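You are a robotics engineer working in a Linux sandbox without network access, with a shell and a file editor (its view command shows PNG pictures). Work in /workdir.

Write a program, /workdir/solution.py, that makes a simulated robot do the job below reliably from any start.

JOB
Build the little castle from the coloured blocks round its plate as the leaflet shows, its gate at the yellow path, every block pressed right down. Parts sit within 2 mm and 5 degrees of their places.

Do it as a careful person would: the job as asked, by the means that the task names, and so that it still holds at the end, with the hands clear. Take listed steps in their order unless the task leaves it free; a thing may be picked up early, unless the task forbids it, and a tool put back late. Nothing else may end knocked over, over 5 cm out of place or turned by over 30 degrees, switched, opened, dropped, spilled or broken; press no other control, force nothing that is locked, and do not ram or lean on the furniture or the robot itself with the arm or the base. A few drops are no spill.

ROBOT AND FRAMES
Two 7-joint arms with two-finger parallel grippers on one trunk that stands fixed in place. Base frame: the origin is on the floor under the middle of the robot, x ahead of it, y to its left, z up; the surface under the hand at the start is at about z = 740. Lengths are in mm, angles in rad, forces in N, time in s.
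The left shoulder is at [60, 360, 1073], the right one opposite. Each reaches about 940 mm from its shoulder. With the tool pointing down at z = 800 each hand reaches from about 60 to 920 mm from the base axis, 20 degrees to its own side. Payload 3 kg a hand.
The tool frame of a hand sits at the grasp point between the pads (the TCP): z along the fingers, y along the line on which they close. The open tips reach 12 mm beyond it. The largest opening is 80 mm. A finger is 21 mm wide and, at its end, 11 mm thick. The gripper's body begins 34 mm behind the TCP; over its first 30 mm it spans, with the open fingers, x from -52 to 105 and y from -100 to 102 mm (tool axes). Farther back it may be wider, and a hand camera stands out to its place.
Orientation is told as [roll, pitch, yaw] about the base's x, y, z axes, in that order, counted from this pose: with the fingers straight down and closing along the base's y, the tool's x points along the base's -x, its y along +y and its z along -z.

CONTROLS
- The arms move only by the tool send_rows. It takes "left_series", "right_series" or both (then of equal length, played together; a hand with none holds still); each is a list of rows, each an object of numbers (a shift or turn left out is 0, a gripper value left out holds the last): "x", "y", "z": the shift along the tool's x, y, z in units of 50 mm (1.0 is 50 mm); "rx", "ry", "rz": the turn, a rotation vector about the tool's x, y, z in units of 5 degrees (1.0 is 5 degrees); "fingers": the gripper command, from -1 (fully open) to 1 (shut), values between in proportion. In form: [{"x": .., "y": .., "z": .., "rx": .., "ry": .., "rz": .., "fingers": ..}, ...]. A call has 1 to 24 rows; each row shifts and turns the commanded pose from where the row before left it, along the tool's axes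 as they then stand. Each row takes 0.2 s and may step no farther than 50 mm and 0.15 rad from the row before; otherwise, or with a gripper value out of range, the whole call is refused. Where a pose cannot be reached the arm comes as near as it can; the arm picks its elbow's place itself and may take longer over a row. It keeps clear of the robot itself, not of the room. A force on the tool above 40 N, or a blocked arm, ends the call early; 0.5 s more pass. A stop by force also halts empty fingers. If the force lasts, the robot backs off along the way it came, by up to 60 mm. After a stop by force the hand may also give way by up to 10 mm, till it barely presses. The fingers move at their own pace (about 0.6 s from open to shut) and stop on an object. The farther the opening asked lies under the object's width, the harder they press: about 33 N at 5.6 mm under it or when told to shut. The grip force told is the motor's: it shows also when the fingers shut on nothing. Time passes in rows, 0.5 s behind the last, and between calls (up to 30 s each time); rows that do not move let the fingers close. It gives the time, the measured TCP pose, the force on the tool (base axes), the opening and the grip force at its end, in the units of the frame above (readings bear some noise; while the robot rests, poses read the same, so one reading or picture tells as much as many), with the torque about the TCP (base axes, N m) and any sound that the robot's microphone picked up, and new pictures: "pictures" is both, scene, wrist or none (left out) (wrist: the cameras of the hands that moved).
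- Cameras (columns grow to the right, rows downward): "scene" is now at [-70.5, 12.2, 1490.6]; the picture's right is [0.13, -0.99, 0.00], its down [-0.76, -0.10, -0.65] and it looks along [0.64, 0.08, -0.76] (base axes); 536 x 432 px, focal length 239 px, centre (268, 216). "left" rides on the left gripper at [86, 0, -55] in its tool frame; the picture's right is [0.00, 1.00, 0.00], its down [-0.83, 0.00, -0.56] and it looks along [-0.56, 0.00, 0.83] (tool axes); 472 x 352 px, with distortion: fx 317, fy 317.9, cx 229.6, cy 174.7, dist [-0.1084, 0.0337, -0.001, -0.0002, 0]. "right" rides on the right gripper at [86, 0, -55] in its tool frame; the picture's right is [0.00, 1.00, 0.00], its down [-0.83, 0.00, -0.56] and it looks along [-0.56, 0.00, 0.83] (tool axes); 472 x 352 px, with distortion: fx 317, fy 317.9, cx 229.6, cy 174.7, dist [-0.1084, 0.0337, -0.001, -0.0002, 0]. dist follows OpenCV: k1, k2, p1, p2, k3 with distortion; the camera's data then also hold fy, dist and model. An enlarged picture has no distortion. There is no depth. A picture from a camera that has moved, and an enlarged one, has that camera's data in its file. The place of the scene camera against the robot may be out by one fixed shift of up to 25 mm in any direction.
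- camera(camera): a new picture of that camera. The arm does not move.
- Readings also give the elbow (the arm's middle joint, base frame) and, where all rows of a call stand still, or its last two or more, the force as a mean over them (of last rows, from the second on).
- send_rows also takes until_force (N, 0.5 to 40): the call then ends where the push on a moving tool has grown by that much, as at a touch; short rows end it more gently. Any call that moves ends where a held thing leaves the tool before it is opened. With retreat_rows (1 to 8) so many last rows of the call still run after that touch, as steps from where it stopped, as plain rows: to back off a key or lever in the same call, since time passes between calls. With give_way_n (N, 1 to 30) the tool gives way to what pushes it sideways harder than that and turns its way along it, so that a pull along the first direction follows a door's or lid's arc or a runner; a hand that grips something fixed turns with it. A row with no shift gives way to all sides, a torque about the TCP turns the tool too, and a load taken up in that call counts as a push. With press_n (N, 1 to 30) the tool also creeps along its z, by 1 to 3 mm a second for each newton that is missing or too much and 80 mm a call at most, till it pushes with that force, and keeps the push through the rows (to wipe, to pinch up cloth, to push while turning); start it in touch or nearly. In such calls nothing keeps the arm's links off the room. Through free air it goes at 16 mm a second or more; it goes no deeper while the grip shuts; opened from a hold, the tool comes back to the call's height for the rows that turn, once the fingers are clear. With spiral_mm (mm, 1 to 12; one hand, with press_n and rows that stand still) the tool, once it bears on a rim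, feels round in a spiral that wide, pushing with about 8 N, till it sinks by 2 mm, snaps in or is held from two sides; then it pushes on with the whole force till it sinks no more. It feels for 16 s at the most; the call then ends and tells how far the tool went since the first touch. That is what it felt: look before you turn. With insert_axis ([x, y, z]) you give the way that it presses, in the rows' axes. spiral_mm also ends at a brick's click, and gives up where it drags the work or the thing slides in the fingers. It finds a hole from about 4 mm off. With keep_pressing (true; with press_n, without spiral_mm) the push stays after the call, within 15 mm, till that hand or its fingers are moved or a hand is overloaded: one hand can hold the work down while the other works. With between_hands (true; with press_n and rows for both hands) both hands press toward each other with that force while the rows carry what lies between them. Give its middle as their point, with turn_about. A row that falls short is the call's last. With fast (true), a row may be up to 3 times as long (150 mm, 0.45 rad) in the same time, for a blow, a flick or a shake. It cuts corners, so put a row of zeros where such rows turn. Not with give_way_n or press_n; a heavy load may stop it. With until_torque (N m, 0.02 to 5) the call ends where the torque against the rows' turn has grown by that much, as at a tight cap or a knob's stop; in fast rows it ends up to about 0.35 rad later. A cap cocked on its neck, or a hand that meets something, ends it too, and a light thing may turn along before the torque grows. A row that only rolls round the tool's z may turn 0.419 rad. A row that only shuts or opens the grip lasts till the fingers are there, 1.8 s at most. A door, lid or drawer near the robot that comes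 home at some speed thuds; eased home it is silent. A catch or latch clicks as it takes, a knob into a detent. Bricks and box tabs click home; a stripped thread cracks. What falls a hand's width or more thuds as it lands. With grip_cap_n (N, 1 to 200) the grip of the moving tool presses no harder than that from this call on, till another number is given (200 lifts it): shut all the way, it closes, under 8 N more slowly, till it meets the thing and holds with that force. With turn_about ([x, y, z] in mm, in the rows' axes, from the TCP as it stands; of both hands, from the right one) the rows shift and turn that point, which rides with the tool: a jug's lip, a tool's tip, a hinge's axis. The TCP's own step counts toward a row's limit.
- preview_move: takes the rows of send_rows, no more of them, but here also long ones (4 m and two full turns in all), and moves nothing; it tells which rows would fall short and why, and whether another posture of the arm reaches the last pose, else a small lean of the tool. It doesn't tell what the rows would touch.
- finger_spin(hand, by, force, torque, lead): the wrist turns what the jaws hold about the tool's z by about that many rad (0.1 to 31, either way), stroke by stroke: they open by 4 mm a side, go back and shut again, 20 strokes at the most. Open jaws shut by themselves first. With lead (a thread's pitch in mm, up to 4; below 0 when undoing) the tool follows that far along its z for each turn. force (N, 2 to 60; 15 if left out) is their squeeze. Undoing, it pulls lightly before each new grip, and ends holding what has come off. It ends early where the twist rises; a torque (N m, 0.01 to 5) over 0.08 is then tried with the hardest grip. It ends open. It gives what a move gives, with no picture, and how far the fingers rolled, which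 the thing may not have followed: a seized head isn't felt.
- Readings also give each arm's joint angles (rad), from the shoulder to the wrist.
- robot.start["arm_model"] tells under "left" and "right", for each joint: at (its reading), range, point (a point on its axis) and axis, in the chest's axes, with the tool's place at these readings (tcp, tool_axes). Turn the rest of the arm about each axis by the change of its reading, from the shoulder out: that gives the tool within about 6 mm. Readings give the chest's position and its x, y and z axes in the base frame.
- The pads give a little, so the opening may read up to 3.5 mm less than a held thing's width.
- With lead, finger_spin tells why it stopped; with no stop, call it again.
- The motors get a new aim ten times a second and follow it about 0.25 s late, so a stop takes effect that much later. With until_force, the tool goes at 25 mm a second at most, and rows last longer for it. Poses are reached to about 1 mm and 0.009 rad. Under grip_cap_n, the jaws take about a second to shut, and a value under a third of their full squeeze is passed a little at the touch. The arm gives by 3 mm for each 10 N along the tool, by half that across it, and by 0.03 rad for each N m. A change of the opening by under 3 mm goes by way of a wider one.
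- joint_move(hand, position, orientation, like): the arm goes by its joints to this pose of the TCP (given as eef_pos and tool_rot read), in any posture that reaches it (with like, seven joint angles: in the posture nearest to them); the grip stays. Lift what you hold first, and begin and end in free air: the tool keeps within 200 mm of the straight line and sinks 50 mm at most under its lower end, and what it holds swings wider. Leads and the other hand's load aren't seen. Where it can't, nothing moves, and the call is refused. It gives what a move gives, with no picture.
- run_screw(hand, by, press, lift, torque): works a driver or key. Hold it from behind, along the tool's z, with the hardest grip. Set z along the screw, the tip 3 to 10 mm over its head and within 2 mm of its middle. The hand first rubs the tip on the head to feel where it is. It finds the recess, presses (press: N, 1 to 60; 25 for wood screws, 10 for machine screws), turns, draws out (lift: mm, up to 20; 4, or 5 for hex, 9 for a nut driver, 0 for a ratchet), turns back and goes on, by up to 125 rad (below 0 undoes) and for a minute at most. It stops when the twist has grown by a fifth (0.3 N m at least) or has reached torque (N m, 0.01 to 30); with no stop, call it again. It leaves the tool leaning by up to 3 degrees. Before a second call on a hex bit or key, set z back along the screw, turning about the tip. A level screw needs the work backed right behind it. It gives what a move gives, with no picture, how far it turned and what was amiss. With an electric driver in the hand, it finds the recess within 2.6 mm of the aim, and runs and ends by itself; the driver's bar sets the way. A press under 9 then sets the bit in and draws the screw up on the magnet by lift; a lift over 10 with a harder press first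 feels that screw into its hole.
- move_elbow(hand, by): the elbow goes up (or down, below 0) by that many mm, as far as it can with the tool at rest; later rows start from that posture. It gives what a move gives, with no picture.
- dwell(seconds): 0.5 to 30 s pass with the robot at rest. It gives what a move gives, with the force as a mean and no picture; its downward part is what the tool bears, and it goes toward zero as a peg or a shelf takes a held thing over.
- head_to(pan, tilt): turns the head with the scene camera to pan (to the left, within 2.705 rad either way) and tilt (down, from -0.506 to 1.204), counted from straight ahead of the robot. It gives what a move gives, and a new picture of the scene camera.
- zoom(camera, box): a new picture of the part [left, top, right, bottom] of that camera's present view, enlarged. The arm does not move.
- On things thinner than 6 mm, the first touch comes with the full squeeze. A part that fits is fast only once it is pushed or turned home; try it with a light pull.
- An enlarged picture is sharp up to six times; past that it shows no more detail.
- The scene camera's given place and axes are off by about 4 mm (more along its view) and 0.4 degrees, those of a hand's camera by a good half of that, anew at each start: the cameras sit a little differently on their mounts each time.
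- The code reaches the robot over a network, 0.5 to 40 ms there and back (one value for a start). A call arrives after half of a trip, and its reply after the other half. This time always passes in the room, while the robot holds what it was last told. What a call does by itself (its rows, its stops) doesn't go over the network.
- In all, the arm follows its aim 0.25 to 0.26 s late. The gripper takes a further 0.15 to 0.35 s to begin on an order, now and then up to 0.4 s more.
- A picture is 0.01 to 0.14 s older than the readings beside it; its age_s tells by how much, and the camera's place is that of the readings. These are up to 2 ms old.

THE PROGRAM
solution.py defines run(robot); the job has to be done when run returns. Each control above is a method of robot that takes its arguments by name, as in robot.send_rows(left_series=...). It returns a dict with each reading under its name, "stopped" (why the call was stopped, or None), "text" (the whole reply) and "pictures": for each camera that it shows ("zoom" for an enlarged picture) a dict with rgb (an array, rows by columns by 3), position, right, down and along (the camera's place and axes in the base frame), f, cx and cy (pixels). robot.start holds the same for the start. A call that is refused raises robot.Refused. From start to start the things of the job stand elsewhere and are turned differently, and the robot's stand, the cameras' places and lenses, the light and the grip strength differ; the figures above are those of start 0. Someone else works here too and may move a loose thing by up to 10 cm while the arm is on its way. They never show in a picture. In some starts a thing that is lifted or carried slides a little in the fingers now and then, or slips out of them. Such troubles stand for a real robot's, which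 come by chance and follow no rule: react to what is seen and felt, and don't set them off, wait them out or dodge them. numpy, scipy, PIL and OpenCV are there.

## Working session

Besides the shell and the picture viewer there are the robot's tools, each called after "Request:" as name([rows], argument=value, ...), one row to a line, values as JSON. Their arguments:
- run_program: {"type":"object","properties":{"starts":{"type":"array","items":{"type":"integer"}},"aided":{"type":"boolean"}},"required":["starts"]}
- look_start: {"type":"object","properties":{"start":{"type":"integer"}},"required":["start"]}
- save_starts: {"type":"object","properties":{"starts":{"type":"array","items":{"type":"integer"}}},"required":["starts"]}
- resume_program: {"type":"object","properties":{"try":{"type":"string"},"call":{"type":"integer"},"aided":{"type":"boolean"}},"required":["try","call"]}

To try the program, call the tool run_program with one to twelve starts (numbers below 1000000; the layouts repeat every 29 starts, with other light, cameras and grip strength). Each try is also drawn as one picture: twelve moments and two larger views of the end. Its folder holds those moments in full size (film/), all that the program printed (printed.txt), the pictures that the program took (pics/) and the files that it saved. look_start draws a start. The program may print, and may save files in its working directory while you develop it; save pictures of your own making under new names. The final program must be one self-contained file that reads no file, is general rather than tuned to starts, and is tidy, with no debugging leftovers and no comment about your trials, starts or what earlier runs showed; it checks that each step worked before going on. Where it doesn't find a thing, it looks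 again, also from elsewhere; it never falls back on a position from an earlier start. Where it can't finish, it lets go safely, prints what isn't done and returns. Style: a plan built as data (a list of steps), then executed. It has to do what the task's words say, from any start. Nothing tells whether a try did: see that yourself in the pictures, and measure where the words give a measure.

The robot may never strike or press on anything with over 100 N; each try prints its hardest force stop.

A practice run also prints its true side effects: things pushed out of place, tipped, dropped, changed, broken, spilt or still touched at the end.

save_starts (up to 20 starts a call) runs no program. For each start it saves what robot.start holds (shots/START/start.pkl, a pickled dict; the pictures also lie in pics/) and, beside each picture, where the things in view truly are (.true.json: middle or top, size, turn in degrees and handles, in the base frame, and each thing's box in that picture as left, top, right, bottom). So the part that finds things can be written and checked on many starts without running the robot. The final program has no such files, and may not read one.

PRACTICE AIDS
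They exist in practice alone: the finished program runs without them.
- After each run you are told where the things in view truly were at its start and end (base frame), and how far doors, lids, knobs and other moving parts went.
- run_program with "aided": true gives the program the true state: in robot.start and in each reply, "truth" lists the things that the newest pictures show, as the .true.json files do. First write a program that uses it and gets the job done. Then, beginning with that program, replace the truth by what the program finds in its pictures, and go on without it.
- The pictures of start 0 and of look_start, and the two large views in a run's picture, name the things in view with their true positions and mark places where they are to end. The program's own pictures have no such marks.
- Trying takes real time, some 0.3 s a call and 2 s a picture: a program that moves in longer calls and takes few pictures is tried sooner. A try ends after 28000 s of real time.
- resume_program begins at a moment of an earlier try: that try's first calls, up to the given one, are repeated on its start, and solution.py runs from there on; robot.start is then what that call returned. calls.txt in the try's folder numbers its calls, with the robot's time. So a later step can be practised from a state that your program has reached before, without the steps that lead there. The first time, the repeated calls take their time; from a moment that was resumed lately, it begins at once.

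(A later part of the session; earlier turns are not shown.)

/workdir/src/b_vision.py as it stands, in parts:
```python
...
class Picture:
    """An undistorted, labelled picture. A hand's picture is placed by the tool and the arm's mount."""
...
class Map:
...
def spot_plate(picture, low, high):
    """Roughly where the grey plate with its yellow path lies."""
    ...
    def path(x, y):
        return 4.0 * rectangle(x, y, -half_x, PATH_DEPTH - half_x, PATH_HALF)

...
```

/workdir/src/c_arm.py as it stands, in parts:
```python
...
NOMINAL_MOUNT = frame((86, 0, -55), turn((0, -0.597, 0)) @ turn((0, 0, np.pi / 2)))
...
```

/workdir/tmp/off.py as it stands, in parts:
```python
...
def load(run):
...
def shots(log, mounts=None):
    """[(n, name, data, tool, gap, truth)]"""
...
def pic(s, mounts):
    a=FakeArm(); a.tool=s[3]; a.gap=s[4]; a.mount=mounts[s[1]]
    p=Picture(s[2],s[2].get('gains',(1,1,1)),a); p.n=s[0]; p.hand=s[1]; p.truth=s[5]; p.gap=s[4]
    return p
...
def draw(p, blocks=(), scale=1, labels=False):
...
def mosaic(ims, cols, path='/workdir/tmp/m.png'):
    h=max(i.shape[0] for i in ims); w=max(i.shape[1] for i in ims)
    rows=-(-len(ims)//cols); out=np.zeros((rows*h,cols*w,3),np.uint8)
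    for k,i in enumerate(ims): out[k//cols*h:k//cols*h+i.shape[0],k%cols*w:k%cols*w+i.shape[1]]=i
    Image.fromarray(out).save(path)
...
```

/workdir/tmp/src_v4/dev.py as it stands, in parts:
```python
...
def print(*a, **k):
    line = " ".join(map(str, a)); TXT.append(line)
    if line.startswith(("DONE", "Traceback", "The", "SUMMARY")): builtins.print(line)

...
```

```bash
cd /workdir && cat src/dev.py tmp/off.py tmp/ed.py tmp/show.sh; cat src/dropper.py
```

```text
# ======== DEV HARNESS ========
import pickle, time, traceback, sys
np.set_printoptions(precision=2, suppress=True, linewidth=200)
LOG = []
import builtins
TXT = []
def print(*a, **k):
    line = " ".join(map(str, a)); TXT.append(line)
    if line.startswith(("DONE", "Traceback", "The", "SUMMARY")): builtins.print(line)

class Recorder:
    def __init__(self, robot):
        self._r = robot; self.start = robot.start; self.Refused = robot.Refused; self.n = 0; self.seen = []; self.truth = robot.start.get("truth"); self.last = robot.start
        LOG.append(("start", {}, robot.start))
    def __getattr__(self, name):
        f = getattr(self._r, name)
        def call(**kw):
            self.n += 1
            try:
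                r = f(**kw)
            except self.Refused as e:
                print("   #%d %s REFUSED %s" % (self.n, name, e)); LOG.append((name, kw, str(e))); raise
            LOG.append((name, kw, r))
            if r.get("truth"): self.truth = r["truth"]; self.seen += [t for t in r["truth"] if t not in self.seen]
            if name == "joint_move": print("   #%d joint_move %s -> %s %s" % (self.n, kw["hand"], r[kw["hand"] + "_joint angles"], r["stopped"]))
            if name == "preview_move" and "fall short" in r["text"]: print("   #%d preview: %s" % (self.n, r["text"][:400]))
            if name == "send_rows":
                self.last = r
                h = "left" if "left_series" in kw else "right"
                odd = r["stopped"] or "out of reach" in r["text"] or "sound" in r["text"].lower() or "heard" in r["text"].lower()
                opts = {k: v for k, v in kw.items() if not k.endswith("_series")}
                if odd or opts or VERBOSE:
                    print("   #%d t=%.1f %s %d rows %s -> %s %s F=%s gap %.1f elbow z %.0f | %s" % (self.n, r["t"], h, len(kw[h + "_series"]), opts or "", np.array(r[h + "_eef_pos"]), np.round(r[h + "_tool_rot"], 3).tolist(), np.array(r[h + "_force"]), r[h + "_finger_gap"], r[h + "_elbow"][2], (r["stopped"] or "").replace("the force on the tool changed by as much as was asked; the commanded pose now lies on the row's line, as far along as the tool got", "touch")))
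                    extra = [l for l in r["text"].split("\n") if not l.startswith(("t:", "left_", "right_", "chest", "head"))]
                    extra = [l for l in extra if "joints allow" not in l and l != r["stopped"]]
                    if odd and extra: print("      text:", " / ".join(extra)[:400])
            return r
        return call
VERBOSE = False
REC = None

def bs(b):
    return "%s%d c=%s yaw %.1f%s" % (COLOURS[b.colour], b.studs, b.centre().round(1), np.degrees(heading(b.pose)), "" if b.pose[2, 2] > 0.999 else " tilt %.0f z=%s" % (np.degrees(np.arccos(b.pose[2, 2])), b.pose[:3, 2]))

def vs_truth(b):
    t = REC.truth
    if not t: return ""
    things = t["things"] if isinstance(t, dict) else t
    things = [x for x in things if "centre" in x]
    if not things: return ""
    x = min(things, key=lambda x: np.linalg.norm(np.array(x["centre"]) - b.centre()))
    per = 90 if b.studs == 1 else 180
    return " | truth %s d=%s dyaw %.1f tilt %s" % (x["name"][:5], (b.centre() - x["centre"]).round(1), (np.degrees(heading(b.pose)) - x.get("yaw", 0) + per / 2) % per - per / 2, x.get("tilt"))

def hook(owner, name, after=None, before=None):
    g = globals()
    f = g[name] if owner is None else getattr(owner, name)
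    def w(*a, **k):
        t0 = time.process_time()
        if before: before(*a, **k)
        try:
            r = f(*a, **k)
        except Mishap as e:
            print("  !! #%d %s: %s" % (REC.n, name, e))
            if name == "confirm": print("      why:", np.round(_old["m"], 3))
            raise
        if after: after(r, time.process_time() - t0, *a, **k)
        return r
    if owner is None: g[name] = w
    else: setattr(owner, name, w)

def _cal(r, dt, albums, plate):
    print("calibrate %.1fs views %s plate %s yaw %.2f (rough %s %.1f)" % (dt, [len(a) for a in albums], r[0][:3, 3], np.degrees(heading(r[0])), plate[:3, 3], np.degrees(heading(plate))))
    for m in r[1]:
        d = inverse(NOMINAL_MOUNT) @ m; print("   mount", d[:3, 3], np.degrees(turn_vector(d[:3, :3])))
hook(None, "calibrate", _cal)
def _sur(r, dt, site):
    print("#%d survey %.1fs: %d loose, leaflet %s yaw %.1f" % (REC.n, dt, len(site.loose), site.leaflet[:3, 3], np.degrees(heading(site.leaflet))))
    for b in site.loose:
        if not site.built or not b.standing(): print("     ", bs(b))
def _sur2(r, dt, site):
    _sur(r, dt, site)
    for t in REC.seen:
        if "stud" in t["name"] and not any(np.linalg.norm(b.centre() - t["centre"]) < 4 and b.pose[2, 2] > 0.99 for b in site.loose + site.built): print("      TRUE ODD", t)
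hook(Site, "survey", _sur2, lambda site: REC.seen.clear())
_old = {}
hook(None, "match", lambda r, *a: _old.update(m=r))
hook(None, "unexplained", lambda r, *a: _old.update(u=r))
hook(Site, "confirm", lambda r, dt, site, b, p: print("  #%d confirm %s moved %s%s" % (REC.n, bs(b), (b.centre() - _old["c"]).round(1), " fill %.2f spill %.2f" % _old["m"][1:3] + vs_truth(b))), lambda site, b, p: _old.update(c=b.centre()))
def ms(m):
    return "%s %s grasp %s lean %.0f/%.0f open %.0f -> %s" % (m.arm.name, bs(m.block), m.grasp[:3, 3], np.degrees(lean_of(m.block.pose @ m.grasp)), np.degrees(lean_of(m.goal @ m.grasp)), m.opening, bs(m.block.at(m.goal)))
hook(None, "seating_move", lambda m, dt, *a: print(" #%d move %.1fs FINAL %s" % (REC.n, dt, m and ms(m))))
hook(None, "relay", lambda m, dt, site, b, *a: print(" #%d RELAY%s %.1fs %s" % (REC.n, " blocker" if a else "", dt, ms(m) if m else "None " + bs(b))))
hook(None, "blockers", lambda r, dt, site, b: print(" #%d blockers %.1fs %s" % (REC.n, dt, [bs(b) for b in r[:4]])))
hook(None, "way_out", lambda r, dt, site, b: print(" #%d DRAG %.1fs %s %s" % (REC.n, dt, bs(b), r and (r[0], r[1].name, round(lean_of(r[2]), 2)))))
hook(Arm, "escape", None, lambda arm: print(" #%d ESCAPE %s %s" % (REC.n, arm.name, arm.joints)))
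def _ml(r, dt, arm):
    d = arm.load.pose @ inverse(_old["l"])
    print("  #%d load %s shift %s pitch %.1f%s" % (REC.n, r, d[:3, 3], np.degrees(turn_vector(d[:3, :3])[1]), vs_truth(arm.load.at(arm.tool @ arm.load.pose))))
hook(None, "measure_load", _ml, lambda arm: _old.update(l=arm.load.pose))
hook(None, "fill", None, lambda site, slot: print("== #%d t=%.0f" % (REC.n, REC.last["t"]), slot))
_feels = []
hook(Arm, "feel", lambda r, dt, arm, *a: _feels.append(arm.tool[2, 3]))
hook(None, "tamp", lambda r, dt, site: print("  #%d tamp %s" % (REC.n, np.round(np.array(_feels) - site.built[-1].pose[2, 3] - HEIGHT - FINGER_REACH, 1))), lambda site: _feels.clear())
for _n in ("pick", "press_on", "put_down"): hook(None, _n)
hook(Site, "doubtful", lambda r, dt, *a: r and print("   doubtful:", [bs(b) for b in r]))
hook(None, "spot_stray", lambda r, dt, g, c, *a: print("   #%d spot %s %.1fs %s" % (REC.n, COLOURS[c], dt, r)))
hook(None, "fit_stray", lambda r, dt, c, sizes, pt, pics, *a: print("   #%d stray %.1fs %d views %s" % (REC.n, dt, len(pics), r and bs(r) + vs_truth(r))))
def _lg(arm, *a):
    if arm.load is not None: print("  #%d release %s" % (REC.n, bs(arm.load.at(arm.tool @ arm.load.pose))))
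hook(None, "let_go", None, _lg)

_run = run
def run(robot):
    global REC
    REC = Recorder(robot)
    t0 = time.time()
    try:
        _run(REC)
    except Exception:
        print(traceback.format_exc())
    print("SUMMARY mishaps %d, not done %d" % (sum(l.startswith("Step") for l in TXT), sum(l.startswith("Not") for l in TXT)))
    print("DONE calls %d sim %.0f s real %.0f s cpu %.0f s" % (REC.n, REC.last["t"], time.time() - t0, time.process_time()))
    if type(robot).__name__ != "Offline":
        open("dev.txt", "w").write("\n".join(TXT) + "\n")
        def strip(r):
            return r if isinstance(r, str) else {**r, "pictures": {k: {a: b for a, b in v.items() if a != "rgb"} for k, v in (r.get("pictures") or {}).items()}}
        pickle.dump([(n, kw, strip(r)) for n, kw, r in LOG], open("log.pkl", "wb"))
"""offline helpers: load a run's log"""
import sys, pickle, glob, time; sys.path.insert(0,'/workdir')
import solution as S
from solution import *
from PIL import Image
class FakeArm: pass
def load(run):
    d=glob.glob(f'/workdir/runs/{run}' if isinstance(run,str) else f'/workdir/runs/{run:03d}_*')[0]
    log=pickle.load(open(d+'/log.pkl','rb'))
    files={}
    for f in sorted(glob.glob(d+'/pics/*.png'),key=lambda f:int(f.split('/')[-1].split('_')[0])): files.setdefault(f.split('_')[-1][:-4],[]).append(f)
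    for name,kw,r in log:
        if isinstance(r,str): continue
        for k,v in r['pictures'].items():
            v['file']=files[k].pop(0); v['rgb']=np.array(Image.open(v['file']).convert('RGB'))
    gains={k:white_balance(v) for k,v in log[0][2]['pictures'].items()}
    for name,kw,r in log:
        if not isinstance(r,str):
            for k,v in r['pictures'].items(): v['gains']=gains[k]
    return log
def shots(log, mounts=None):
    """[(n, name, data, tool, gap, truth)]"""
    out=[]; last=log[0][2]
    for n,(name,kw,r) in enumerate(log):
        if isinstance(r,str): continue
        if 'left_eef_pos' in r and name!='preview_move': last=r
        if name=='camera' and kw['camera']!='scene':
            h=kw['camera']
            out.append((n,h,r['pictures'][h],frame(last[h+'_eef_pos'],pointing_down(*last[h+'_tool_rot'])),last[h+'_finger_gap'],r.get('truth')))
    return out
def pic(s, mounts):
    a=FakeArm(); a.tool=s[3]; a.gap=s[4]; a.mount=mounts[s[1]]
    p=Picture(s[2],s[2].get('gains',(1,1,1)),a); p.n=s[0]; p.hand=s[1]; p.truth=s[5]; p.gap=s[4]
    return p
def calib(log):
    sh=shots(log); nom={'left':NOMINAL_MOUNT,'right':NOMINAL_MOUNT}
    p0=pic(sh[0],nom)
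    sc=[r for nm,kw,r in log if nm=='head_to'][-1]
    rough=spot_plate(Picture(sc['pictures']['scene'],sc['pictures']['scene']['gains']),(200,-700),(950,700))
    pl=spot_plate(p0,rough[:2,3]-260,rough[:2,3]+260)
    al=[[pic(s,nom) for s in sh[1:9] if s[1]==h] for h in ('left','right')]
    pl,m=S.calibrate.__closure__[2].cell_contents(al,pl) if False else raw('calibrate')(al,pl)
    return pl,dict(zip(('left','right'),m))
def raw(name):
    f=getattr(S,name)
    while getattr(f,'__closure__',None):
        c=[x.cell_contents for x in f.__closure__ if callable(x.cell_contents) and getattr(x.cell_contents,'__name__','')==name]
        if not c: break
        f=c[0]
    return f
PAL=np.array([(150,120,90),(200,200,200),(255,0,0),(0,200,0),(0,0,255),(255,255,0),(0,0,0)],np.uint8)
def draw(p, blocks=(), scale=1, labels=False):
    im=PAL[p.labels] if labels else p.rgb.clip(0,255).astype(np.uint8)
    im=cv2.resize(im,None,fx=scale,fy=scale,interpolation=cv2.INTER_NEAREST if labels else cv2.INTER_CUBIC)
    for b in blocks:
        sh,pose=(b.shape,b.pose) if hasattr(b,'shape') else b
        _,px,_=p.outline(sh,inverse(p.camera)@pose)
        for u,v in (px+0.5)*scale:
            if 0<=u<im.shape[1] and 0<=v<im.shape[0]: cv2.circle(im,(int(u),int(v)),1 if scale>1 else 0,(255,0,255),-1)
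    cv2.putText(im,str(getattr(p,'n','')),(4,16),0,0.6,(255,255,255),2)
    return im
def mosaic(ims, cols, path='/workdir/tmp/m.png'):
    h=max(i.shape[0] for i in ims); w=max(i.shape[1] for i in ims)
    rows=-(-len(ims)//cols); out=np.zeros((rows*h,cols*w,3),np.uint8)
    for k,i in enumerate(ims): out[k//cols*h:k//cols*h+i.shape[0],k%cols*w:k%cols*w+i.shape[1]]=i
    Image.fromarray(out).save(path)
import json
def files(run):
    """shots from the picture files alone (camera's own pose)"""
    out=[]
    for f in sorted(glob.glob(f'/workdir/runs/{run}/pics/*.png')):
        n,h=f.split('/')[-1][:-4].split('_')
        if int(n)==0 or h not in('left','right'): continue
        d=json.load(open(f[:-3]+'json')); d['rgb']=np.array(Image.open(f).convert('RGB'))
        R=np.c_[d['right'],d['down'],d['along']]; u,_,vt=np.linalg.svd(R)
        out.append((int(n),h,d,frame(d['position'],u@vt)@inverse(NOMINAL_MOUNT),80,None))
    return out
def calib_files(sh, xy):
    nom={'left':NOMINAL_MOUNT,'right':NOMINAL_MOUNT}
    al=[[pic(s,nom) for s in sh[1:9] if s[1]==h] for h in ('left','right')]
    pl,m=raw('calibrate')(al,level(*xy,749,0))
    return pl,dict(zip(('left','right'),m))
PLATES={0:(488,40),3:(488,-160),4:(588,-60),11:(588,-60),15:(588,-10),19:(588,-110)}
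import builtins; print=builtins.print
A,B,C,D,E=['/workdir/src/%s.py'%n for n in('a_head','b_vision','c_arm','d_world','e_build')]
DEV='/workdir/src/dev.py'
def sub(path, old, new, count=1):
    s=open(path).read()
    assert s.count(old)>=1, (path, old)
    if count==1: assert s.count(old)==1, (path, old, s.count(old))
    open(path,'w').write(s.replace(old,new))
def cut(path, start, end, new):
    s=open(path).read()
    a=s.index(start); b=s.index(end,a) if end else len(s)
    open(path,'w').write(s[:a]+new+s[b:])
#!/bin/bash
# show.sh run [from-pattern] : condensed log
grep -v "^   #[0-9]* t=.*rows {'until\|joint_move\|mount\|^      [a-z]*[0-9] c=.*yaw [-0-9.]*$\|load True shift\|^  !!" /workdir/runs/$1/dev.txt | sed "s/'name': //; s/-stud castle block//; s/'size': \[[^]]*\], //; s/the commanded pose is now the measured one//" | cut -c1-${2:-210}

_press_on = press_on
_drops = {"n": 0, "done": set()}
def press_on(site, arm, seat):
    rng = _drops.setdefault("rng", np.random.default_rng(int(abs(REC.start["left_eef_pos"][0] * 1000 + REC.start["right_eef_pos"][1] * 77))))
    k = len(site.built)
    if k not in _drops["done"] and rng.random() < DROP_P:
        _drops["done"].add(k)
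        tool = seat.pose @ inverse(arm.load.pose)
        top = max([b.pose[2, 3] + HEIGHT for b in site.built] + [800])
        for _ in range(20):
            at = transform(site.plate, (rng.uniform(-60, 130), rng.uniform(-190, 190), 0))
            goal = frame((at[0], at[1], top + 60 + rng.uniform(0, 30)), tool[:3, :3])
            if arm.reaches(goal): break
        site.travel(arm, goal)
        way = (tool[:3, 3] - goal[:3, 3]) * (1, 1, 0)
        print("  #%d DROP %s%d at %s (plate %s)" % (REC.n, COLOURS[seat.colour], seat.studs, goal[:3, 3], transform(inverse(site.plate), goal[:3, 3])))
        arm.send([frame(way / np.linalg.norm(way) * d) @ goal for d in (15, 35, 55, 70)], OPEN)
        arm.load = None
        raise Mishap("dropped")
    _drops["done"].add(k)
    return _press_on(site, arm, seat)
DROP_P = 0.4

_free_up = free_up
def free_up(site, block):
    if not block.standing() and not _drops.get("dragged"):
        _drops["dragged"] = True
        way = way_out(site, block)
        if way:
            drag(site, *way)
            return True
    return _free_up(site, block)
```

```bash
cd /workdir && head -20 runs/030_start479/dev.txt | cut -c1-200; ls runs/030_start479/pics | head -20; cat > tmp/t40.py <<'E'
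import sys; sys.path.insert(0,'/workdir/tmp')
from off import *
log=load('030_start479')
print({k:v['gains'] for k,v in log[0][2]['pictures'].items()})
ims=[]
nom={'left':NOMINAL_MOUNT,'right':NOMINAL_MOUNT}
sc=[r for nm,kw,r in log if nm=='head_to'][:3]
for r in sc[:1]:
    p=Picture(r['pictures']['scene'],r['pictures']['scene']['gains'])
    print(spot_plate(p,(250,-600),(950,600)))
    ims+= [draw(p),draw(p,labels=True)]
for s in shots(log)[:2]:
    p=pic(s,nom)
    ims+= [draw(p),draw(p,labels=True)]
mosaic(ims,2)
E
python3 tmp/t40.py
```

```text
== #0 t=0 Slot(step=2, colour=4, studs=3, column=0, row=1, course=0, runs='back')
   #3 joint_move left -> [-0.422, -0.873, -0.01, 2.815, -0.009, 1.201, -0.426] None
Step 2, blue 3-stud block: the plate is not to be seen.
Step 2, blue 3-stud block: the plate is not to be seen.
Step 2, blue 3-stud block: the plate is not to be seen.
Step 2, blue 3-stud block: the plate is not to be seen.
Step 2, blue 3-stud block: the plate is not to be seen.
Step 2, blue 3-stud block: the plate is not to be seen.
Step 2, blue 3-stud block: the plate is not to be seen.
Step 2, blue 3-stud block: the plate is not to be seen.
Step 2, blue 3-stud block: the plate is not to be seen.
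   #95 joint_move left -> [-0.424, -0.874, -0.007, 2.815, -0.005, 1.201, -0.428] None
Step 2, blue 3-stud block: the plate is not to be seen.
Not done: step 2, blue 3-stud block.
Not done: step 2, blue 3-stud block.
Not done: step 3, red 3-stud block.
Not done: step 3, red 3-stud block.
Not done: step 4, green 1-stud block.
Not done: step 4, green 1-stud block.
Not done: step 4, yellow 2-stud block.
000_left.json
000_left.png
000_right.json
000_right.png
000_scene.json
000_scene.png
006_scene.json
006_scene.png
009_left.json
009_left.png
010_scene.json
010_scene.png
012_left.json
012_left.png
013_scene.json
013_scene.png
015_left.json
015_left.png
018_scene.json
018_scene.png
{'scene': array([1.02, 1.  , 0.96]), 'right': array([1.  , 1.  , 0.97]), 'left': array([1.  , 1.  , 0.95])}
[[  1.   0.   0. 602.]
 [  0.   1.   0.  12.]
 [  0.   0.   1. 749.]
 [  0.   0.   0.   1.]]
```

View /workdir/tmp/m.png

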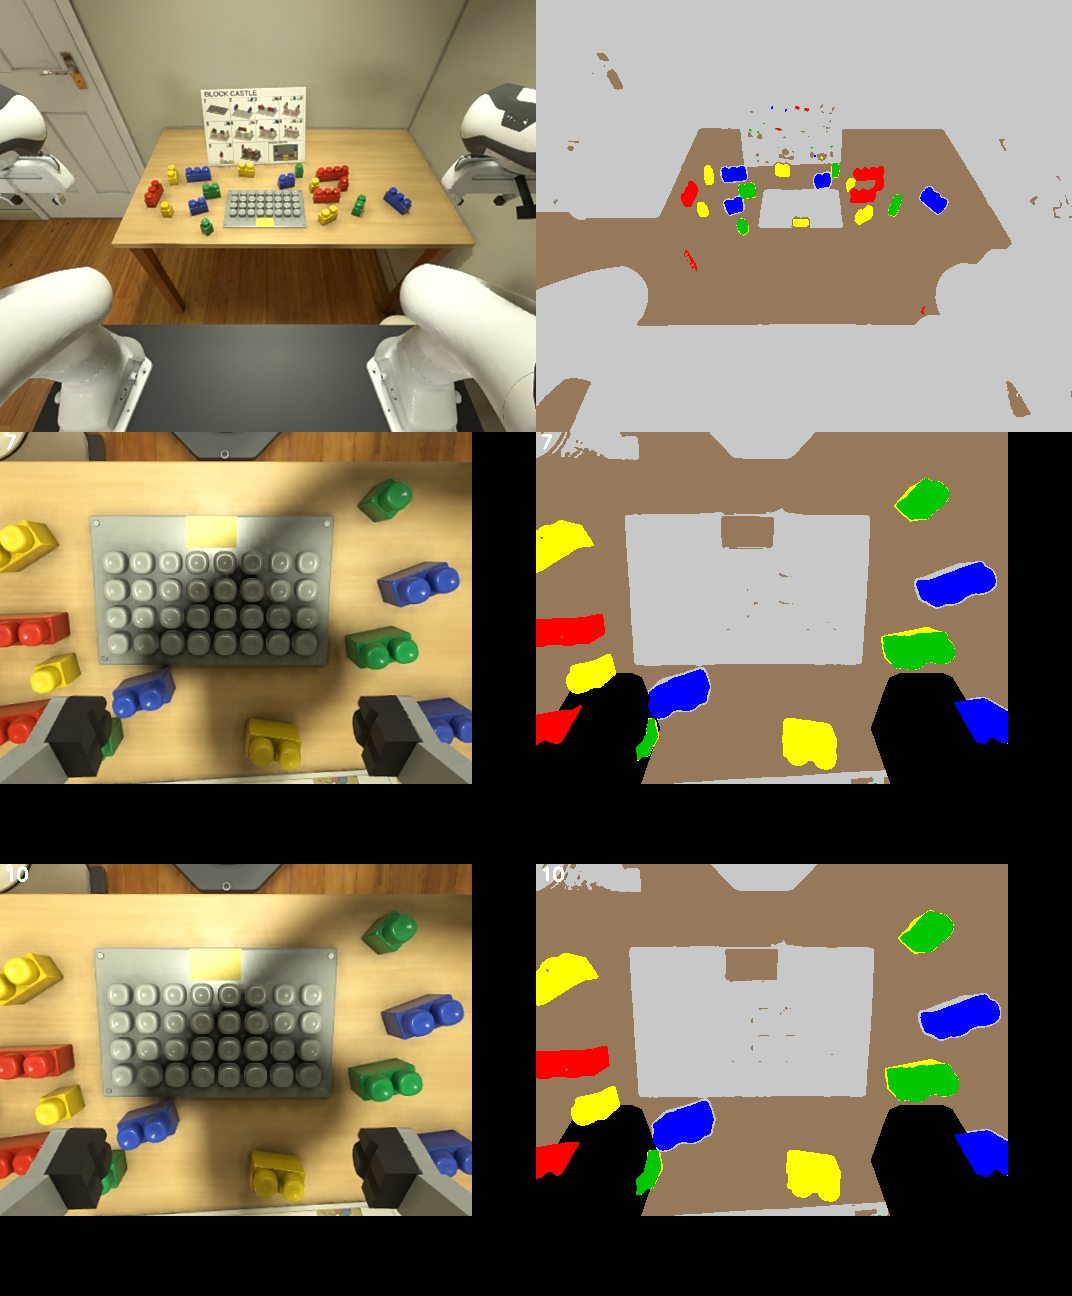

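```bash
cd /workdir && tmp/show.sh 030_start336 220 | sed -n 1,60p; sed -n 1,30p runs/030_start336/dev.txt | cut -c1-150
```

```text
== #0 t=0 Slot(step=2, colour=4, studs=3, column=0, row=1, course=0, runs='back')
calibrate 1.3s views [4, 4] plate [588.34 -59.88 749.02] yaw 0.18 (rough [586. -64. 749.] 0.0)
   doubtful: ['yellow1 c=[906.7 250.3 769. ] yaw -163.1']
#53 survey 18.1s: 17 loose, leaflet [ 877.6  -103.53  742.  ] yaw -7.7
      TRUE ODD {'two', 'centre': [899.0, 266.0, 769.0], 'yaw': -114.0, 'tilt': 0, 'foot_top_z': [740.0, 798.0]}
 #54 RELAY 18.9s right yellow2 c=[708.8  66.2 769. ] yaw 77.3 grasp [20.55  0.   35.5 ] lean 0/0 open 56 -> yellow2 c=[ 675.  -479.9  769. ] yaw 0.0
  #56 confirm yellow2 c=[707.7  66.5 769. ] yaw 77.6 moved [-1.1  0.3  0. ] fill 1.00 spill 0.01 | truth two-s d=[0.7 0.5 0. ] dyaw -0.4 tilt 0
  #67 release yellow2 c=[ 675.1 -479.9  769.2] yaw 0.3
 #71 move 2.0s FINAL left blue3 c=[782.7 179.5 769. ] yaw 123.6 grasp [ 0.  0. 36.] lean 0/0 open 56 -> blue3 c=[616.8  55.7 778. ] yaw -179.8
      why: [  798.83     0.26     0.28 -4116.98]
Step 2, blue 3-stud block: the block, or something near it, is not where it was.
   doubtful: ['blue3 c=[783.1 121.4 769. ] yaw 125.2', 'yellow2 c=[900.2 267.5 769. ] yaw 66.2']
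   #92 spot blue 1.6s [780.79 122.06 769.89]
   #105 spot blue 0.3s [781.86 119.99 769.6 ]
   #105 stray 4.4s 5 views blue3 c=[782.4 119.8 769. ] yaw -55.0 | truth three d=[-0.6 -0.2  0. ] dyaw 0.0 tilt 0
   #105 spot yellow 1.4s [891.12 268.36 785.48]
   #116 spot yellow 0.4s [898.98 266.86 770.82]
   #116 stray 4.6s 5 views yellow2 c=[899.8 266.2 769. ] yaw -113.9 | truth two-s d=[0.8 0.2 0. ] dyaw 0.1 tilt 0
#116 survey 38.0s: 17 loose, leaflet [ 877.29 -103.85  742.  ] yaw -7.6
 #119 RELAY 17.9s right blue2 c=[627.7 135.1 769. ] yaw 94.5 grasp [ 0.   -7.54 35.47] lean 7/7 open 80 -> blue2 c=[ 615.  -579.9  769. ] yaw 0.0
  #122 confirm blue2 c=[626.7 135.1 769. ] yaw 94.6 moved [-1.  0.  0.] fill 1.00 spill 0.00 | truth two-s d=[-0.3  0.1  0. ] dyaw -0.4 tilt 0
  #133 release blue2 c=[ 614.1 -579.6  769.3] yaw 0.2
 #137 move 1.8s FINAL left blue3 c=[782.4 119.8 769. ] yaw -55.0 grasp [ 0.  0. 36.] lean 0/0 open 56 -> blue3 c=[616.8  55.7 778. ] yaw 0.2
  #139 confirm blue3 c=[782.8 119.6 769. ] yaw -54.9 moved [ 0.4 -0.2  0. ] fill 1.00 spill 0.00 | truth three d=[-0.2 -0.4  0. ] dyaw 0.1 tilt 0
  #150 release blue3 c=[616.6  55.4 778.6] yaw 0.0
  #159 tamp [-0.  -0.1]
== #159 t=413 Slot(step=2, colour=4, studs=3, column=7, row=1, course=0, runs='back')
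 #162 move 1.3s FINAL right blue3 c=[ 782.3 -435.9  769. ] yaw 115.6 grasp [ 0.  0. 36.] lean 0/0 open 56 -> blue3 c=[ 617.5 -175.3  778. ] yaw -179.8
  #164 confirm blue3 c=[ 780.9 -435.4  769. ] yaw 115.8 moved [-1.4  0.5  0. ] fill 1.00 spill 0.00 | truth three d=[-0.1  0.6  0. ] dyaw -0.2 tilt 0
  #178 release blue3 c=[ 616.2 -175.5  778.4] yaw -180.0
  #187 tamp [ 0.2 -0.1]
== #187 t=464 Slot(step=3, colour=2, studs=3, column=0, row=0, course=0, runs='across')
 #189 move 1.6s FINAL left red3 c=[674.6 318.6 769. ] yaw 34.3 grasp [-8.  0. 36.] lean 0/0 open 56 -> red3 c=[550.9  22.5 778. ] yaw 90.2
  #192 confirm red3 c=[673.8 317.8 769. ] yaw 34.8 moved [-0.7 -0.8  0. ] fill 1.00 spill 0.00 | truth three d=[-0.2 -0.2  0. ] dyaw 0.8 tilt 0
  #204 release red3 c=[550.5  22.3 778.3] yaw 90.2
  #213 tamp [ 0.1 -0. ]
== #213 t=514 Slot(step=3, colour=2, studs=3, column=5, row=0, course=0, runs='across')
 #216 move 1.4s FINAL right red3 c=[ 612.  -275.9  769. ] yaw 93.2 grasp [ 8.  0. 36.] lean 0/0 open 56 -> red3 c=[ 551.4 -142.5  778. ] yaw 90.2
  #218 confirm red3 c=[ 611.9 -276.   769. ] yaw 93.3 moved [-0.1 -0.1  0. ] fill 1.00 spill 0.00 | truth three d=[-0.1  0.   0. ] dyaw 0.3 tilt 0
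  #233 release red3 c=[ 550.9 -143.   778.4] yaw 90.1
  #242 tamp [-0.1 -0.1]
== #242 t=565 Slot(step=4, colour=3, studs=1, column=0, row=3, course=1, runs='back')
 #244 move 1.5s FINAL left green1 c=[566.  130.9 769. ] yaw -135.8 grasp [ 0.  0. 36.] lean 0/0 open 56 -> green1 c=[649.8  55.8 818. ] yaw -89.8
  #246 confirm green1 c=[566.5 129.4 769. ] yaw -134.5 moved [ 0.5 -1.5  0. ] fill 1.00 spill 0.00 | truth one-s d=[ 0.5 -0.6  0. ] dyaw 0.5 tilt 0
  #258 release green1 c=[650.1  55.5 818.1] yaw -89.8
  #264 tamp [-0.3]
== #264 t=607 Slot(step=4, colour=3, studs=1, column=7, row=3, course=1, runs='back')
 #267 move 1.1s FINAL right green1 c=[ 726.6 -186.4  769. ] yaw 120.5 grasp [ 0.  0. 36.] lean 0/0 open 56 -> green1 c=[ 650.5 -175.2  818. ] yaw 90.2
  #269 confirm green1 c=[ 726.1 -186.9  769. ] yaw 121.2 moved [-0.5 -0.5  0. ] fill 1.00 spill 0.00 | truth one-s d=[ 0.1 -0.9  0. ] dyaw 0.2 tilt 0
  #282 release green1 c=[ 649.7 -175.3  818.1] yaw 90.3
  #288 tamp [-0.1]
== #288 t=650 Slot(step=4, colour=5, studs=2, column=0, row=0, course=1, runs='back')
 #289 move 1.4s FINAL right yellow2 c=[ 490.6 -326.9  769. ] yaw 119.1 grasp [ 0.  0. 36.] lean 0/0 open 56 -> yellow2 c=[567.3  55.6 818. ] yaw -179.8
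  #291 confirm yellow2 c=[ 491.1 -327.4  769. ] yaw 118.2 moved [ 0.5 -0.5  0. ] fill 1.00 spill 0.00 | truth two-s d=[ 0.1 -0.4  0. ] dyaw 0.2 tilt 0
  #302 release yellow2 c=[567.4  55.6 817.9] yaw 180.0
  #311 tamp [-0.2 -0.2]
== #311 t=695 Slot(step=4, colour=5, studs=2, column=7, row=0, course=1, runs='back')
 #312 move 1.2s FINAL right yellow2 c=[ 677.  -479.9  769. ] yaw -0.1 grasp [ 0.  0. 36.] lean 0/0 open 56 -> yellow2 c=[ 568.  -175.4  818. ] yaw 0.2
  #316 confirm yellow2 c=[ 676.8 -480.4  769. ] yaw -0.2 moved [-0.2 -0.5  0. ] fill 1.00 spill 0.00 | truth two-s d=[-0.2 -0.4  0. ] dyaw -0.2 tilt 0
  #329 release yellow2 c=[ 566.6 -175.5  818.1] yaw 0.1
== #0 t=0 Slot(step=2, colour=4, studs=3, column=0, row=1, course=0, runs='back')
   #4 joint_move left -> [-0.414, -0.874, -0.016, 2.815, -0.012, 1.203, -0.419] None
   #6 joint_move right -> [-0.415, -0.874, -0.014, 2.815, -0.012, 1.203, -0.421] None
   #20 joint_move left -> [0.304, -0.211, 0.358, 2.297, 0.087, 1.045, -2.766] None
calibrate 1.3s views [4, 4] plate [588.34 -59.88 749.02] yaw 0.18 (rough [586. -64. 749.] 0.0)
   mount [ 2.47 -0.45  6.23] [-0.11  0.18 -0.15]
   mount [ 1.8  -1.6   0.76] [-0.38  0.    0.05]
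   #36 joint_move right -> [-0.435, -0.874, 0.003, 2.813, 0.002, 1.203, -0.435] None
   doubtful: ['yellow1 c=[906.7 250.3 769. ] yaw -163.1']
#53 survey 18.1s: 17 loose, leaflet [ 877.6  -103.53  742.  ] yaw -7.7
      red4 c=[ 799.2 -276.4  769. ] yaw 103.6
      red3 c=[675.6 318.7 769. ] yaw 34.3
      red3 c=[ 612.5 -276.1  769. ] yaw 93.3
      red1 c=[ 609.9 -403.8  769. ] yaw 134.3
      green2 c=[690.3 200.2 769. ] yaw 87.0
      green2 c=[ 524.  -432.8  769. ] yaw 81.2
      green1 c=[ 726.6 -186.6  769. ] yaw -150.5
      green1 c=[566.7 130.8 769. ] yaw 135.3
      blue3 c=[782.7 179.5 769. ] yaw 123.6
      blue3 c=[ 782.6 -435.8  769. ] yaw 115.7
      blue2 c=[722.5 -43.1 769. ] yaw 92.2
      blue2 c=[628.5 135.  769. ] yaw 94.6
      yellow2 c=[895.5 272.4 769. ] yaw 31.7
      yellow2 c=[708.8  66.2 769. ] yaw 77.3
      yellow2 c=[ 491.2 -327.6  769. ] yaw 118.5
      yellow1 c=[ 700.7 -262.9  769. ] yaw 99.4
      yellow1 c=[514.6 287.  769. ] yaw 88.7
      TRUE ODD {'name': 'two-stud castle block', 'centre': [899.0, 266.0, 769.0], 'size': [66.0, 33.0, 58.0], 'yaw': -114.0, 'tilt': 0, 'foot_top_z': 
 #54 RELAY 18.9s right yellow2 c=[708.8  66.2 769. ] yaw 77.3 grasp [20.55  0.   35.5 ] lean 0/0 open 56 -> yellow2 c=[ 675.  -479.9  769. ] yaw 0.0
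  #56 confirm yellow2 c=[707.7  66.5 769. ] yaw 77.6 moved [-1.1  0.3  0. ] fill 1.00 spill 0.01 | truth two-s d=[0.7 0.5 0. ] dyaw -0.4 tilt 0
```

```bash
cd /workdir && cat tmp/plan2.py | head -80
```

```text
from plan import *
import copy,os
def snaps(n):
    f=f'/workdir/tmp/snap{n}.pkl'
    site=make(n)
    if n==15: site.plate=level(588.3,-10,749,0); site.leaflet=level(900,-10,742,0)
    if not os.path.exists(f):
        out=[]; ST.update(out=[],gaps=[])
        for k in range(1,17):
            if not go(site,k): break
            out.append([[(b.colour,b.studs,b.pose.copy()) for b in l] for l in (site.loose,site.built)])
        pickle.dump(out,open(f,'wb'))
    return site,pickle.load(open(f,'rb'))
for seed in range(*map(int,sys.argv[1].split(','))):
    rng=np.random.default_rng(seed); n=[0,3,4,5,8,10,11,12][seed%8]
    site,sn=snaps(n); k=int(rng.choice([1,1,2,3,4,6,8,10,10,11,13,14]))
    site.loose,site.built=([Block(*b) for b in l] for l in sn[k-1])
    b=[b for b in site.loose if kind(b)==kind(PLAN[k])][0]
    solids=Boxes(site.fixtures()[1:]+boxes_of(without(site.loose,b)+site.built))
    rest=resting(b.studs)[rng.choice([0,1,2,3,4,3,4,5])]
    while True:
        p=transform(site.plate,(rng.uniform(-130,260),rng.uniform(-330,330),0))
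        b.pose=level(p[0],p[1],0,rng.uniform(0,7))@rest
        d=solids.distance(b.points()).min()
        if 0<d<40: break
    ST.update(out=[],gaps=[]); t0=time.time(); w=where(site,b)
    ok=go(site,k+1)
    print(seed,'L',n,'k',k,w,'OK' if ok and all(x.standing() for x in site.loose) else 'BAD',f'{time.time()-t0:.0f}s',' | '.join(ST['out']),flush=True)
```

```bash
cd /workdir && tmp/show.sh 030_start336 200 | grep -n "Slot(step=8" ; tmp/show.sh 030_start336 200 | sed -n '/Slot(step=8, colour=5, studs=2/,$p' | head -30; cat tmp/plan.py | head -60
```

```text
91:== #486 t=1027 Slot(step=8, colour=5, studs=1, column=0, row=0, course=3, runs='across')
96:== #508 t=1067 Slot(step=8, colour=5, studs=2, column=3, row=0, course=3, runs='across')
== #508 t=1067 Slot(step=8, colour=5, studs=2, column=3, row=0, course=3, runs='across')
 #508 move 0.0s FINAL None
 #508 RELAY 1.3s None yellow2 c=[899.8 266.2 769. ] yaw -113.9
 #508 blockers 1.2s []
 #508 DRAG 0.1s yellow2 c=[899.8 266.2 769. ] yaw -113.9 None
Step 8, yellow 2-stud block: the hands can't get at the block.
#527 survey 8.5s: 3 loose, leaflet [ 876.97 -103.85  742.  ] yaw -7.7
 #527 move 0.0s FINAL None
 #527 RELAY 1.2s None yellow2 c=[900.7 267.6 769. ] yaw 66.4
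 #527 blockers 1.2s []
 #527 DRAG 0.1s yellow2 c=[900.7 267.6 769. ] yaw 66.4 None
Step 8, yellow 2-stud block: the hands can't get at the block.
#545 survey 8.4s: 3 loose, leaflet [ 876.88 -103.46  742.  ] yaw -7.7
 #545 move 0.0s FINAL None
 #545 RELAY 1.2s None yellow2 c=[900.3 267.2 769. ] yaw 66.4
 #545 blockers 1.3s []
 #545 DRAG 0.1s yellow2 c=[900.3 267.2 769. ] yaw 66.4 None
Step 8, yellow 2-stud block: the hands can't get at the block.
#564 survey 8.0s: 3 loose, leaflet [ 877.04 -103.62  742.  ] yaw -7.6
 #564 move 0.0s FINAL None
 #564 RELAY 1.0s None yellow2 c=[900.3 267.3 769. ] yaw 66.2
 #564 blockers 1.1s []
 #564 DRAG 0.1s yellow2 c=[900.3 267.3 769. ] yaw 66.2 None
Step 8, yellow 2-stud block: the hands can't get at the block.
#582 survey 8.2s: 3 loose, leaflet [ 877.28 -103.14  742.  ] yaw -7.6
 #582 move 0.0s FINAL None
 #582 RELAY 1.2s None yellow2 c=[900.  267.3 769. ] yaw 66.2
 #582 blockers 1.3s []
 #582 DRAG 0.1s yellow2 c=[900.  267.3 769. ] yaw 66.2 None
Step 8, yellow 2-stud block: the hands can't get at the block.
from off import *
import sys, json
ORDER=[(BLUE,3),(BLUE,3),(RED,3),(RED,3),(YELLOW,2),(YELLOW,2),(GREEN,1),(GREEN,1),(GREEN,2),(GREEN,2),(RED,4),(BLUE,2),(BLUE,2),(YELLOW,1),(YELLOW,1),(YELLOW,2),(RED,1)]
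class Rb:
    Refused=KeyError
    def __init__(s,n): s.start=pickle.load(open(f'/workdir/shots/{n}/start.pkl','rb'))
    def preview_move(s,**k): return {'text':''}
def make(n):
    r=Rb(n); site=Site(r)
    th=json.load(open(f'/workdir/shots/{n}/pics/000_scene.true.json'))['things']
    site.loose=[Block(c,k,level(*t['centre'][:2],740,np.radians(t['yaw']))) for (c,k),t in zip(ORDER,th)]
    p=spot_plate(Picture(r.start['pictures']['scene']),(200,-700),(950,700))
    if p is None: return None
    x=round((p[0,3]-488.3)/50)*50+488.3; y=round((p[1,3]+10)/50)*50-10
    x=min(x,588.3); site.plate=level(x,y,749,0); site.leaflet=level(x+312,y,742,0); site.rough=p
    site.table=cv2.convexHull(corners((x-133,y-680),(x+476,y+514)).astype(np.float32))
    for a in site.arms: a.aim=a.tool=a.rest
    site.park=lambda arms:[setattr(a,'aim',a.rest) for a in arms]
    return site
def mingap(site,m):
    ob=site.obstacles(m.arm); pose=m.block.pose@m.grasp
    return np.min([ob.gaps(m.arm.spheres(backed(pose,h),m.opening)) for h in (0,15,40)])
for nm in ('relay','seating_move','blockers','way_out'): setattr(S,nm,raw(nm))
ST={}
def where(site,b): return f"{COLOURS[b.colour][0]}{b.studs}{'' if b.standing() else '~'+str(b.pose[2,:3].round().astype(int))}@{transform(inverse(site.plate),b.centre())[:2].round().astype(int)}"
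def _pick(site,m):
    ST['gaps'].append(mingap(site,m)); site.loose.remove(m.block); m.arm.aim=lifted(m.goal@m.grasp,75); ST['m']=m
def _put(site,arm,goal):
    m=ST['m']; site.loose.append(m.block.at(goal))
    ST['out'].append(f"{len(site.built)}:{arm.name[0]} {where(site,m.block)}>{where(site,site.loose[-1])} {np.degrees(lean_of(m.block.pose@m.grasp)):.0f}/{np.degrees(lean_of(goal@m.grasp)):.0f} {time.time()-ST['t']:.0f}s")
def _drag(site,shift,arm,tool):
    b=min(site.loose,key=lambda b:np.linalg.norm(b.centre()[:2]-tool[:2,3])); w=where(site,b); b.pose=frame(shift)@b.pose
    if b.pose[2,2]<2 and b.points()[:,2].min()>742 and Boxes(site.fixtures()[1:2]).distance(b.centre()[None]*(1,1,0)+(0,0,745))[0]>0: b.pose[2,3]-=b.points()[:,2].min()-740
    ST['out'].append(f"DRAG {w}>{where(site,b)} lean {lean_of(tool):.2f} {time.time()-ST['t']:.0f}s")
S.pick=_pick; S.put_down=_put; S.drag=_drag; S.press_on=lambda *a:None; S.let_go=lambda *a:None
def go(site,until):
    while len(site.built)<until:
        n=len(site.built)
        for k in range(15):
            ST['t']=time.time()
            try: S.advance(site,site.seat(PLAN[n]))
            except Mishap as e:
                ST['out'].append(f'FAIL {describe(PLAN[n])} {e}'); return False
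            if len(site.built)>n: break
        else:
            ST['out'].append('FAIL loop'); return False
    return True
if __name__=='__main__':
  for n in map(int,sys.argv[1].split(',')):
    site=make(n)
    if site is None: print(n,'no plate'); continue
    ST.update(out=[],gaps=[]); t0=time.time()
    go(site,16)
    print(n,site.plate[:2,3],f'{time.time()-t0:.0f}s gaps',np.sort(ST['gaps'])[:4].round(1),' | '.join(ST['out']),flush=True)
```

```bash
cd /workdir && python3 - <<'E'
import json
for n in (17,336):
    th=json.load(open(f'shots/{n}/pics/000_scene.true.json'))['things']
    print(n,[(t['name'][:5],t['centre'][:2],t['yaw']) for t in th])
import numpy as np
for n in range(20):
    th=json.load(open(f'shots/{n}/pics/000_scene.true.json'))['things']
    c=np.array([t['centre'][:2] for t in th if 'centre' in t])
    d=np.minimum(np.linalg.norm(c-(60,360),axis=1),np.linalg.norm(c-(60,-360),axis=1))
    print(n,np.sort(d)[-3:].round(),c.min(0),c.max(0))
E
ls runs | grep -E "start(17|46|75|104)$"
```

```text
17 [('three', [781.0, 179.0], -57.0), ('three', [782.0, -435.0], 116.0), ('three', [612.0, -275.0], -87.0), ('three', [674.0, 318.0], 34.0), ('two-s', [491.0, -327.0], -62.0), ('two-s', [707.0, 66.0], -102.0), ('one-s', [566.0, 130.0], -45.0), ('one-s', [726.0, -186.0], 121.0), ('two-s', [689.0, 200.0], -93.0), ('two-s', [523.0, -433.0], 81.0), ('four-', [798.0, -276.0], -77.0), ('two-s', [627.0, 135.0], -85.0), ('two-s', [721.0, -43.0], -88.0), ('one-s', [700.0, -262.0], -81.0), ('one-s', [514.0, 287.0], -92.0), ('two-s', [899.0, 267.0], -114.0)]
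336 [('three', [781.0, 179.0], -57.0), ('three', [781.0, -436.0], 116.0), ('three', [612.0, -276.0], -87.0), ('three', [674.0, 318.0], 34.0), ('two-s', [491.0, -327.0], -62.0), ('two-s', [707.0, 66.0], -102.0), ('one-s', [566.0, 130.0], -45.0), ('one-s', [726.0, -186.0], 121.0), ('two-s', [689.0, 200.0], -93.0), ('two-s', [523.0, -433.0], 81.0), ('four-', [798.0, -276.0], -77.0), ('two-s', [627.0, 135.0], -85.0), ('two-s', [721.0, -43.0], -88.0), ('one-s', [700.0, -263.0], -81.0), ('one-s', [514.0, 286.0], -92.0), ('two-s', [899.0, 266.0], -114.0)]
0 [692. 704. 730.] [ 383. -397.] [743. 474.]
1 [687. 692. 692.] [ 374. -400.] [732. 395.]
2 [651. 658. 699.] [ 371. -521.] [688. 355.]
3 [650. 657. 722.] [ 371. -613.] [724. 256.]
4 [740. 763. 829.] [ 527. -488.] [829. 357.]
5 [594. 607. 660.] [ 348. -545.] [694. 228.]
6 [659. 661. 668.] [ 375. -434.] [717. 410.]
7 [644. 667. 669.] [ 423. -525.] [689. 242.]
8 [646. 652. 694.] [ 375. -650.] [702. 269.]
9 [767. 772. 791.] [ 436. -588.] [824. 308.]
10 [767. 783. 796.] [ 495. -569.] [822. 317.]
11 [799. 849. 857.] [ 528. -501.] [911. 352.]
12 [759. 781. 809.] [ 516. -474.] [859. 357.]
13 [659. 668. 704.] [ 371. -490.] [725. 308.]
14 [720. 784. 799.] [ 431. -521.] [813. 323.]
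15 [704. 745. 777.] [ 480. -506.] [780. 414.]
16 [739. 762. 787.] [ 441. -471.] [801. 358.]
17 [743. 743. 844.] [ 491. -435.] [899. 318.]
18 [593. 600. 654.] [ 335. -500.] [646. 358.]
19 [743. 763. 813.] [ 519. -487.] [813. 313.]
016_start17
```

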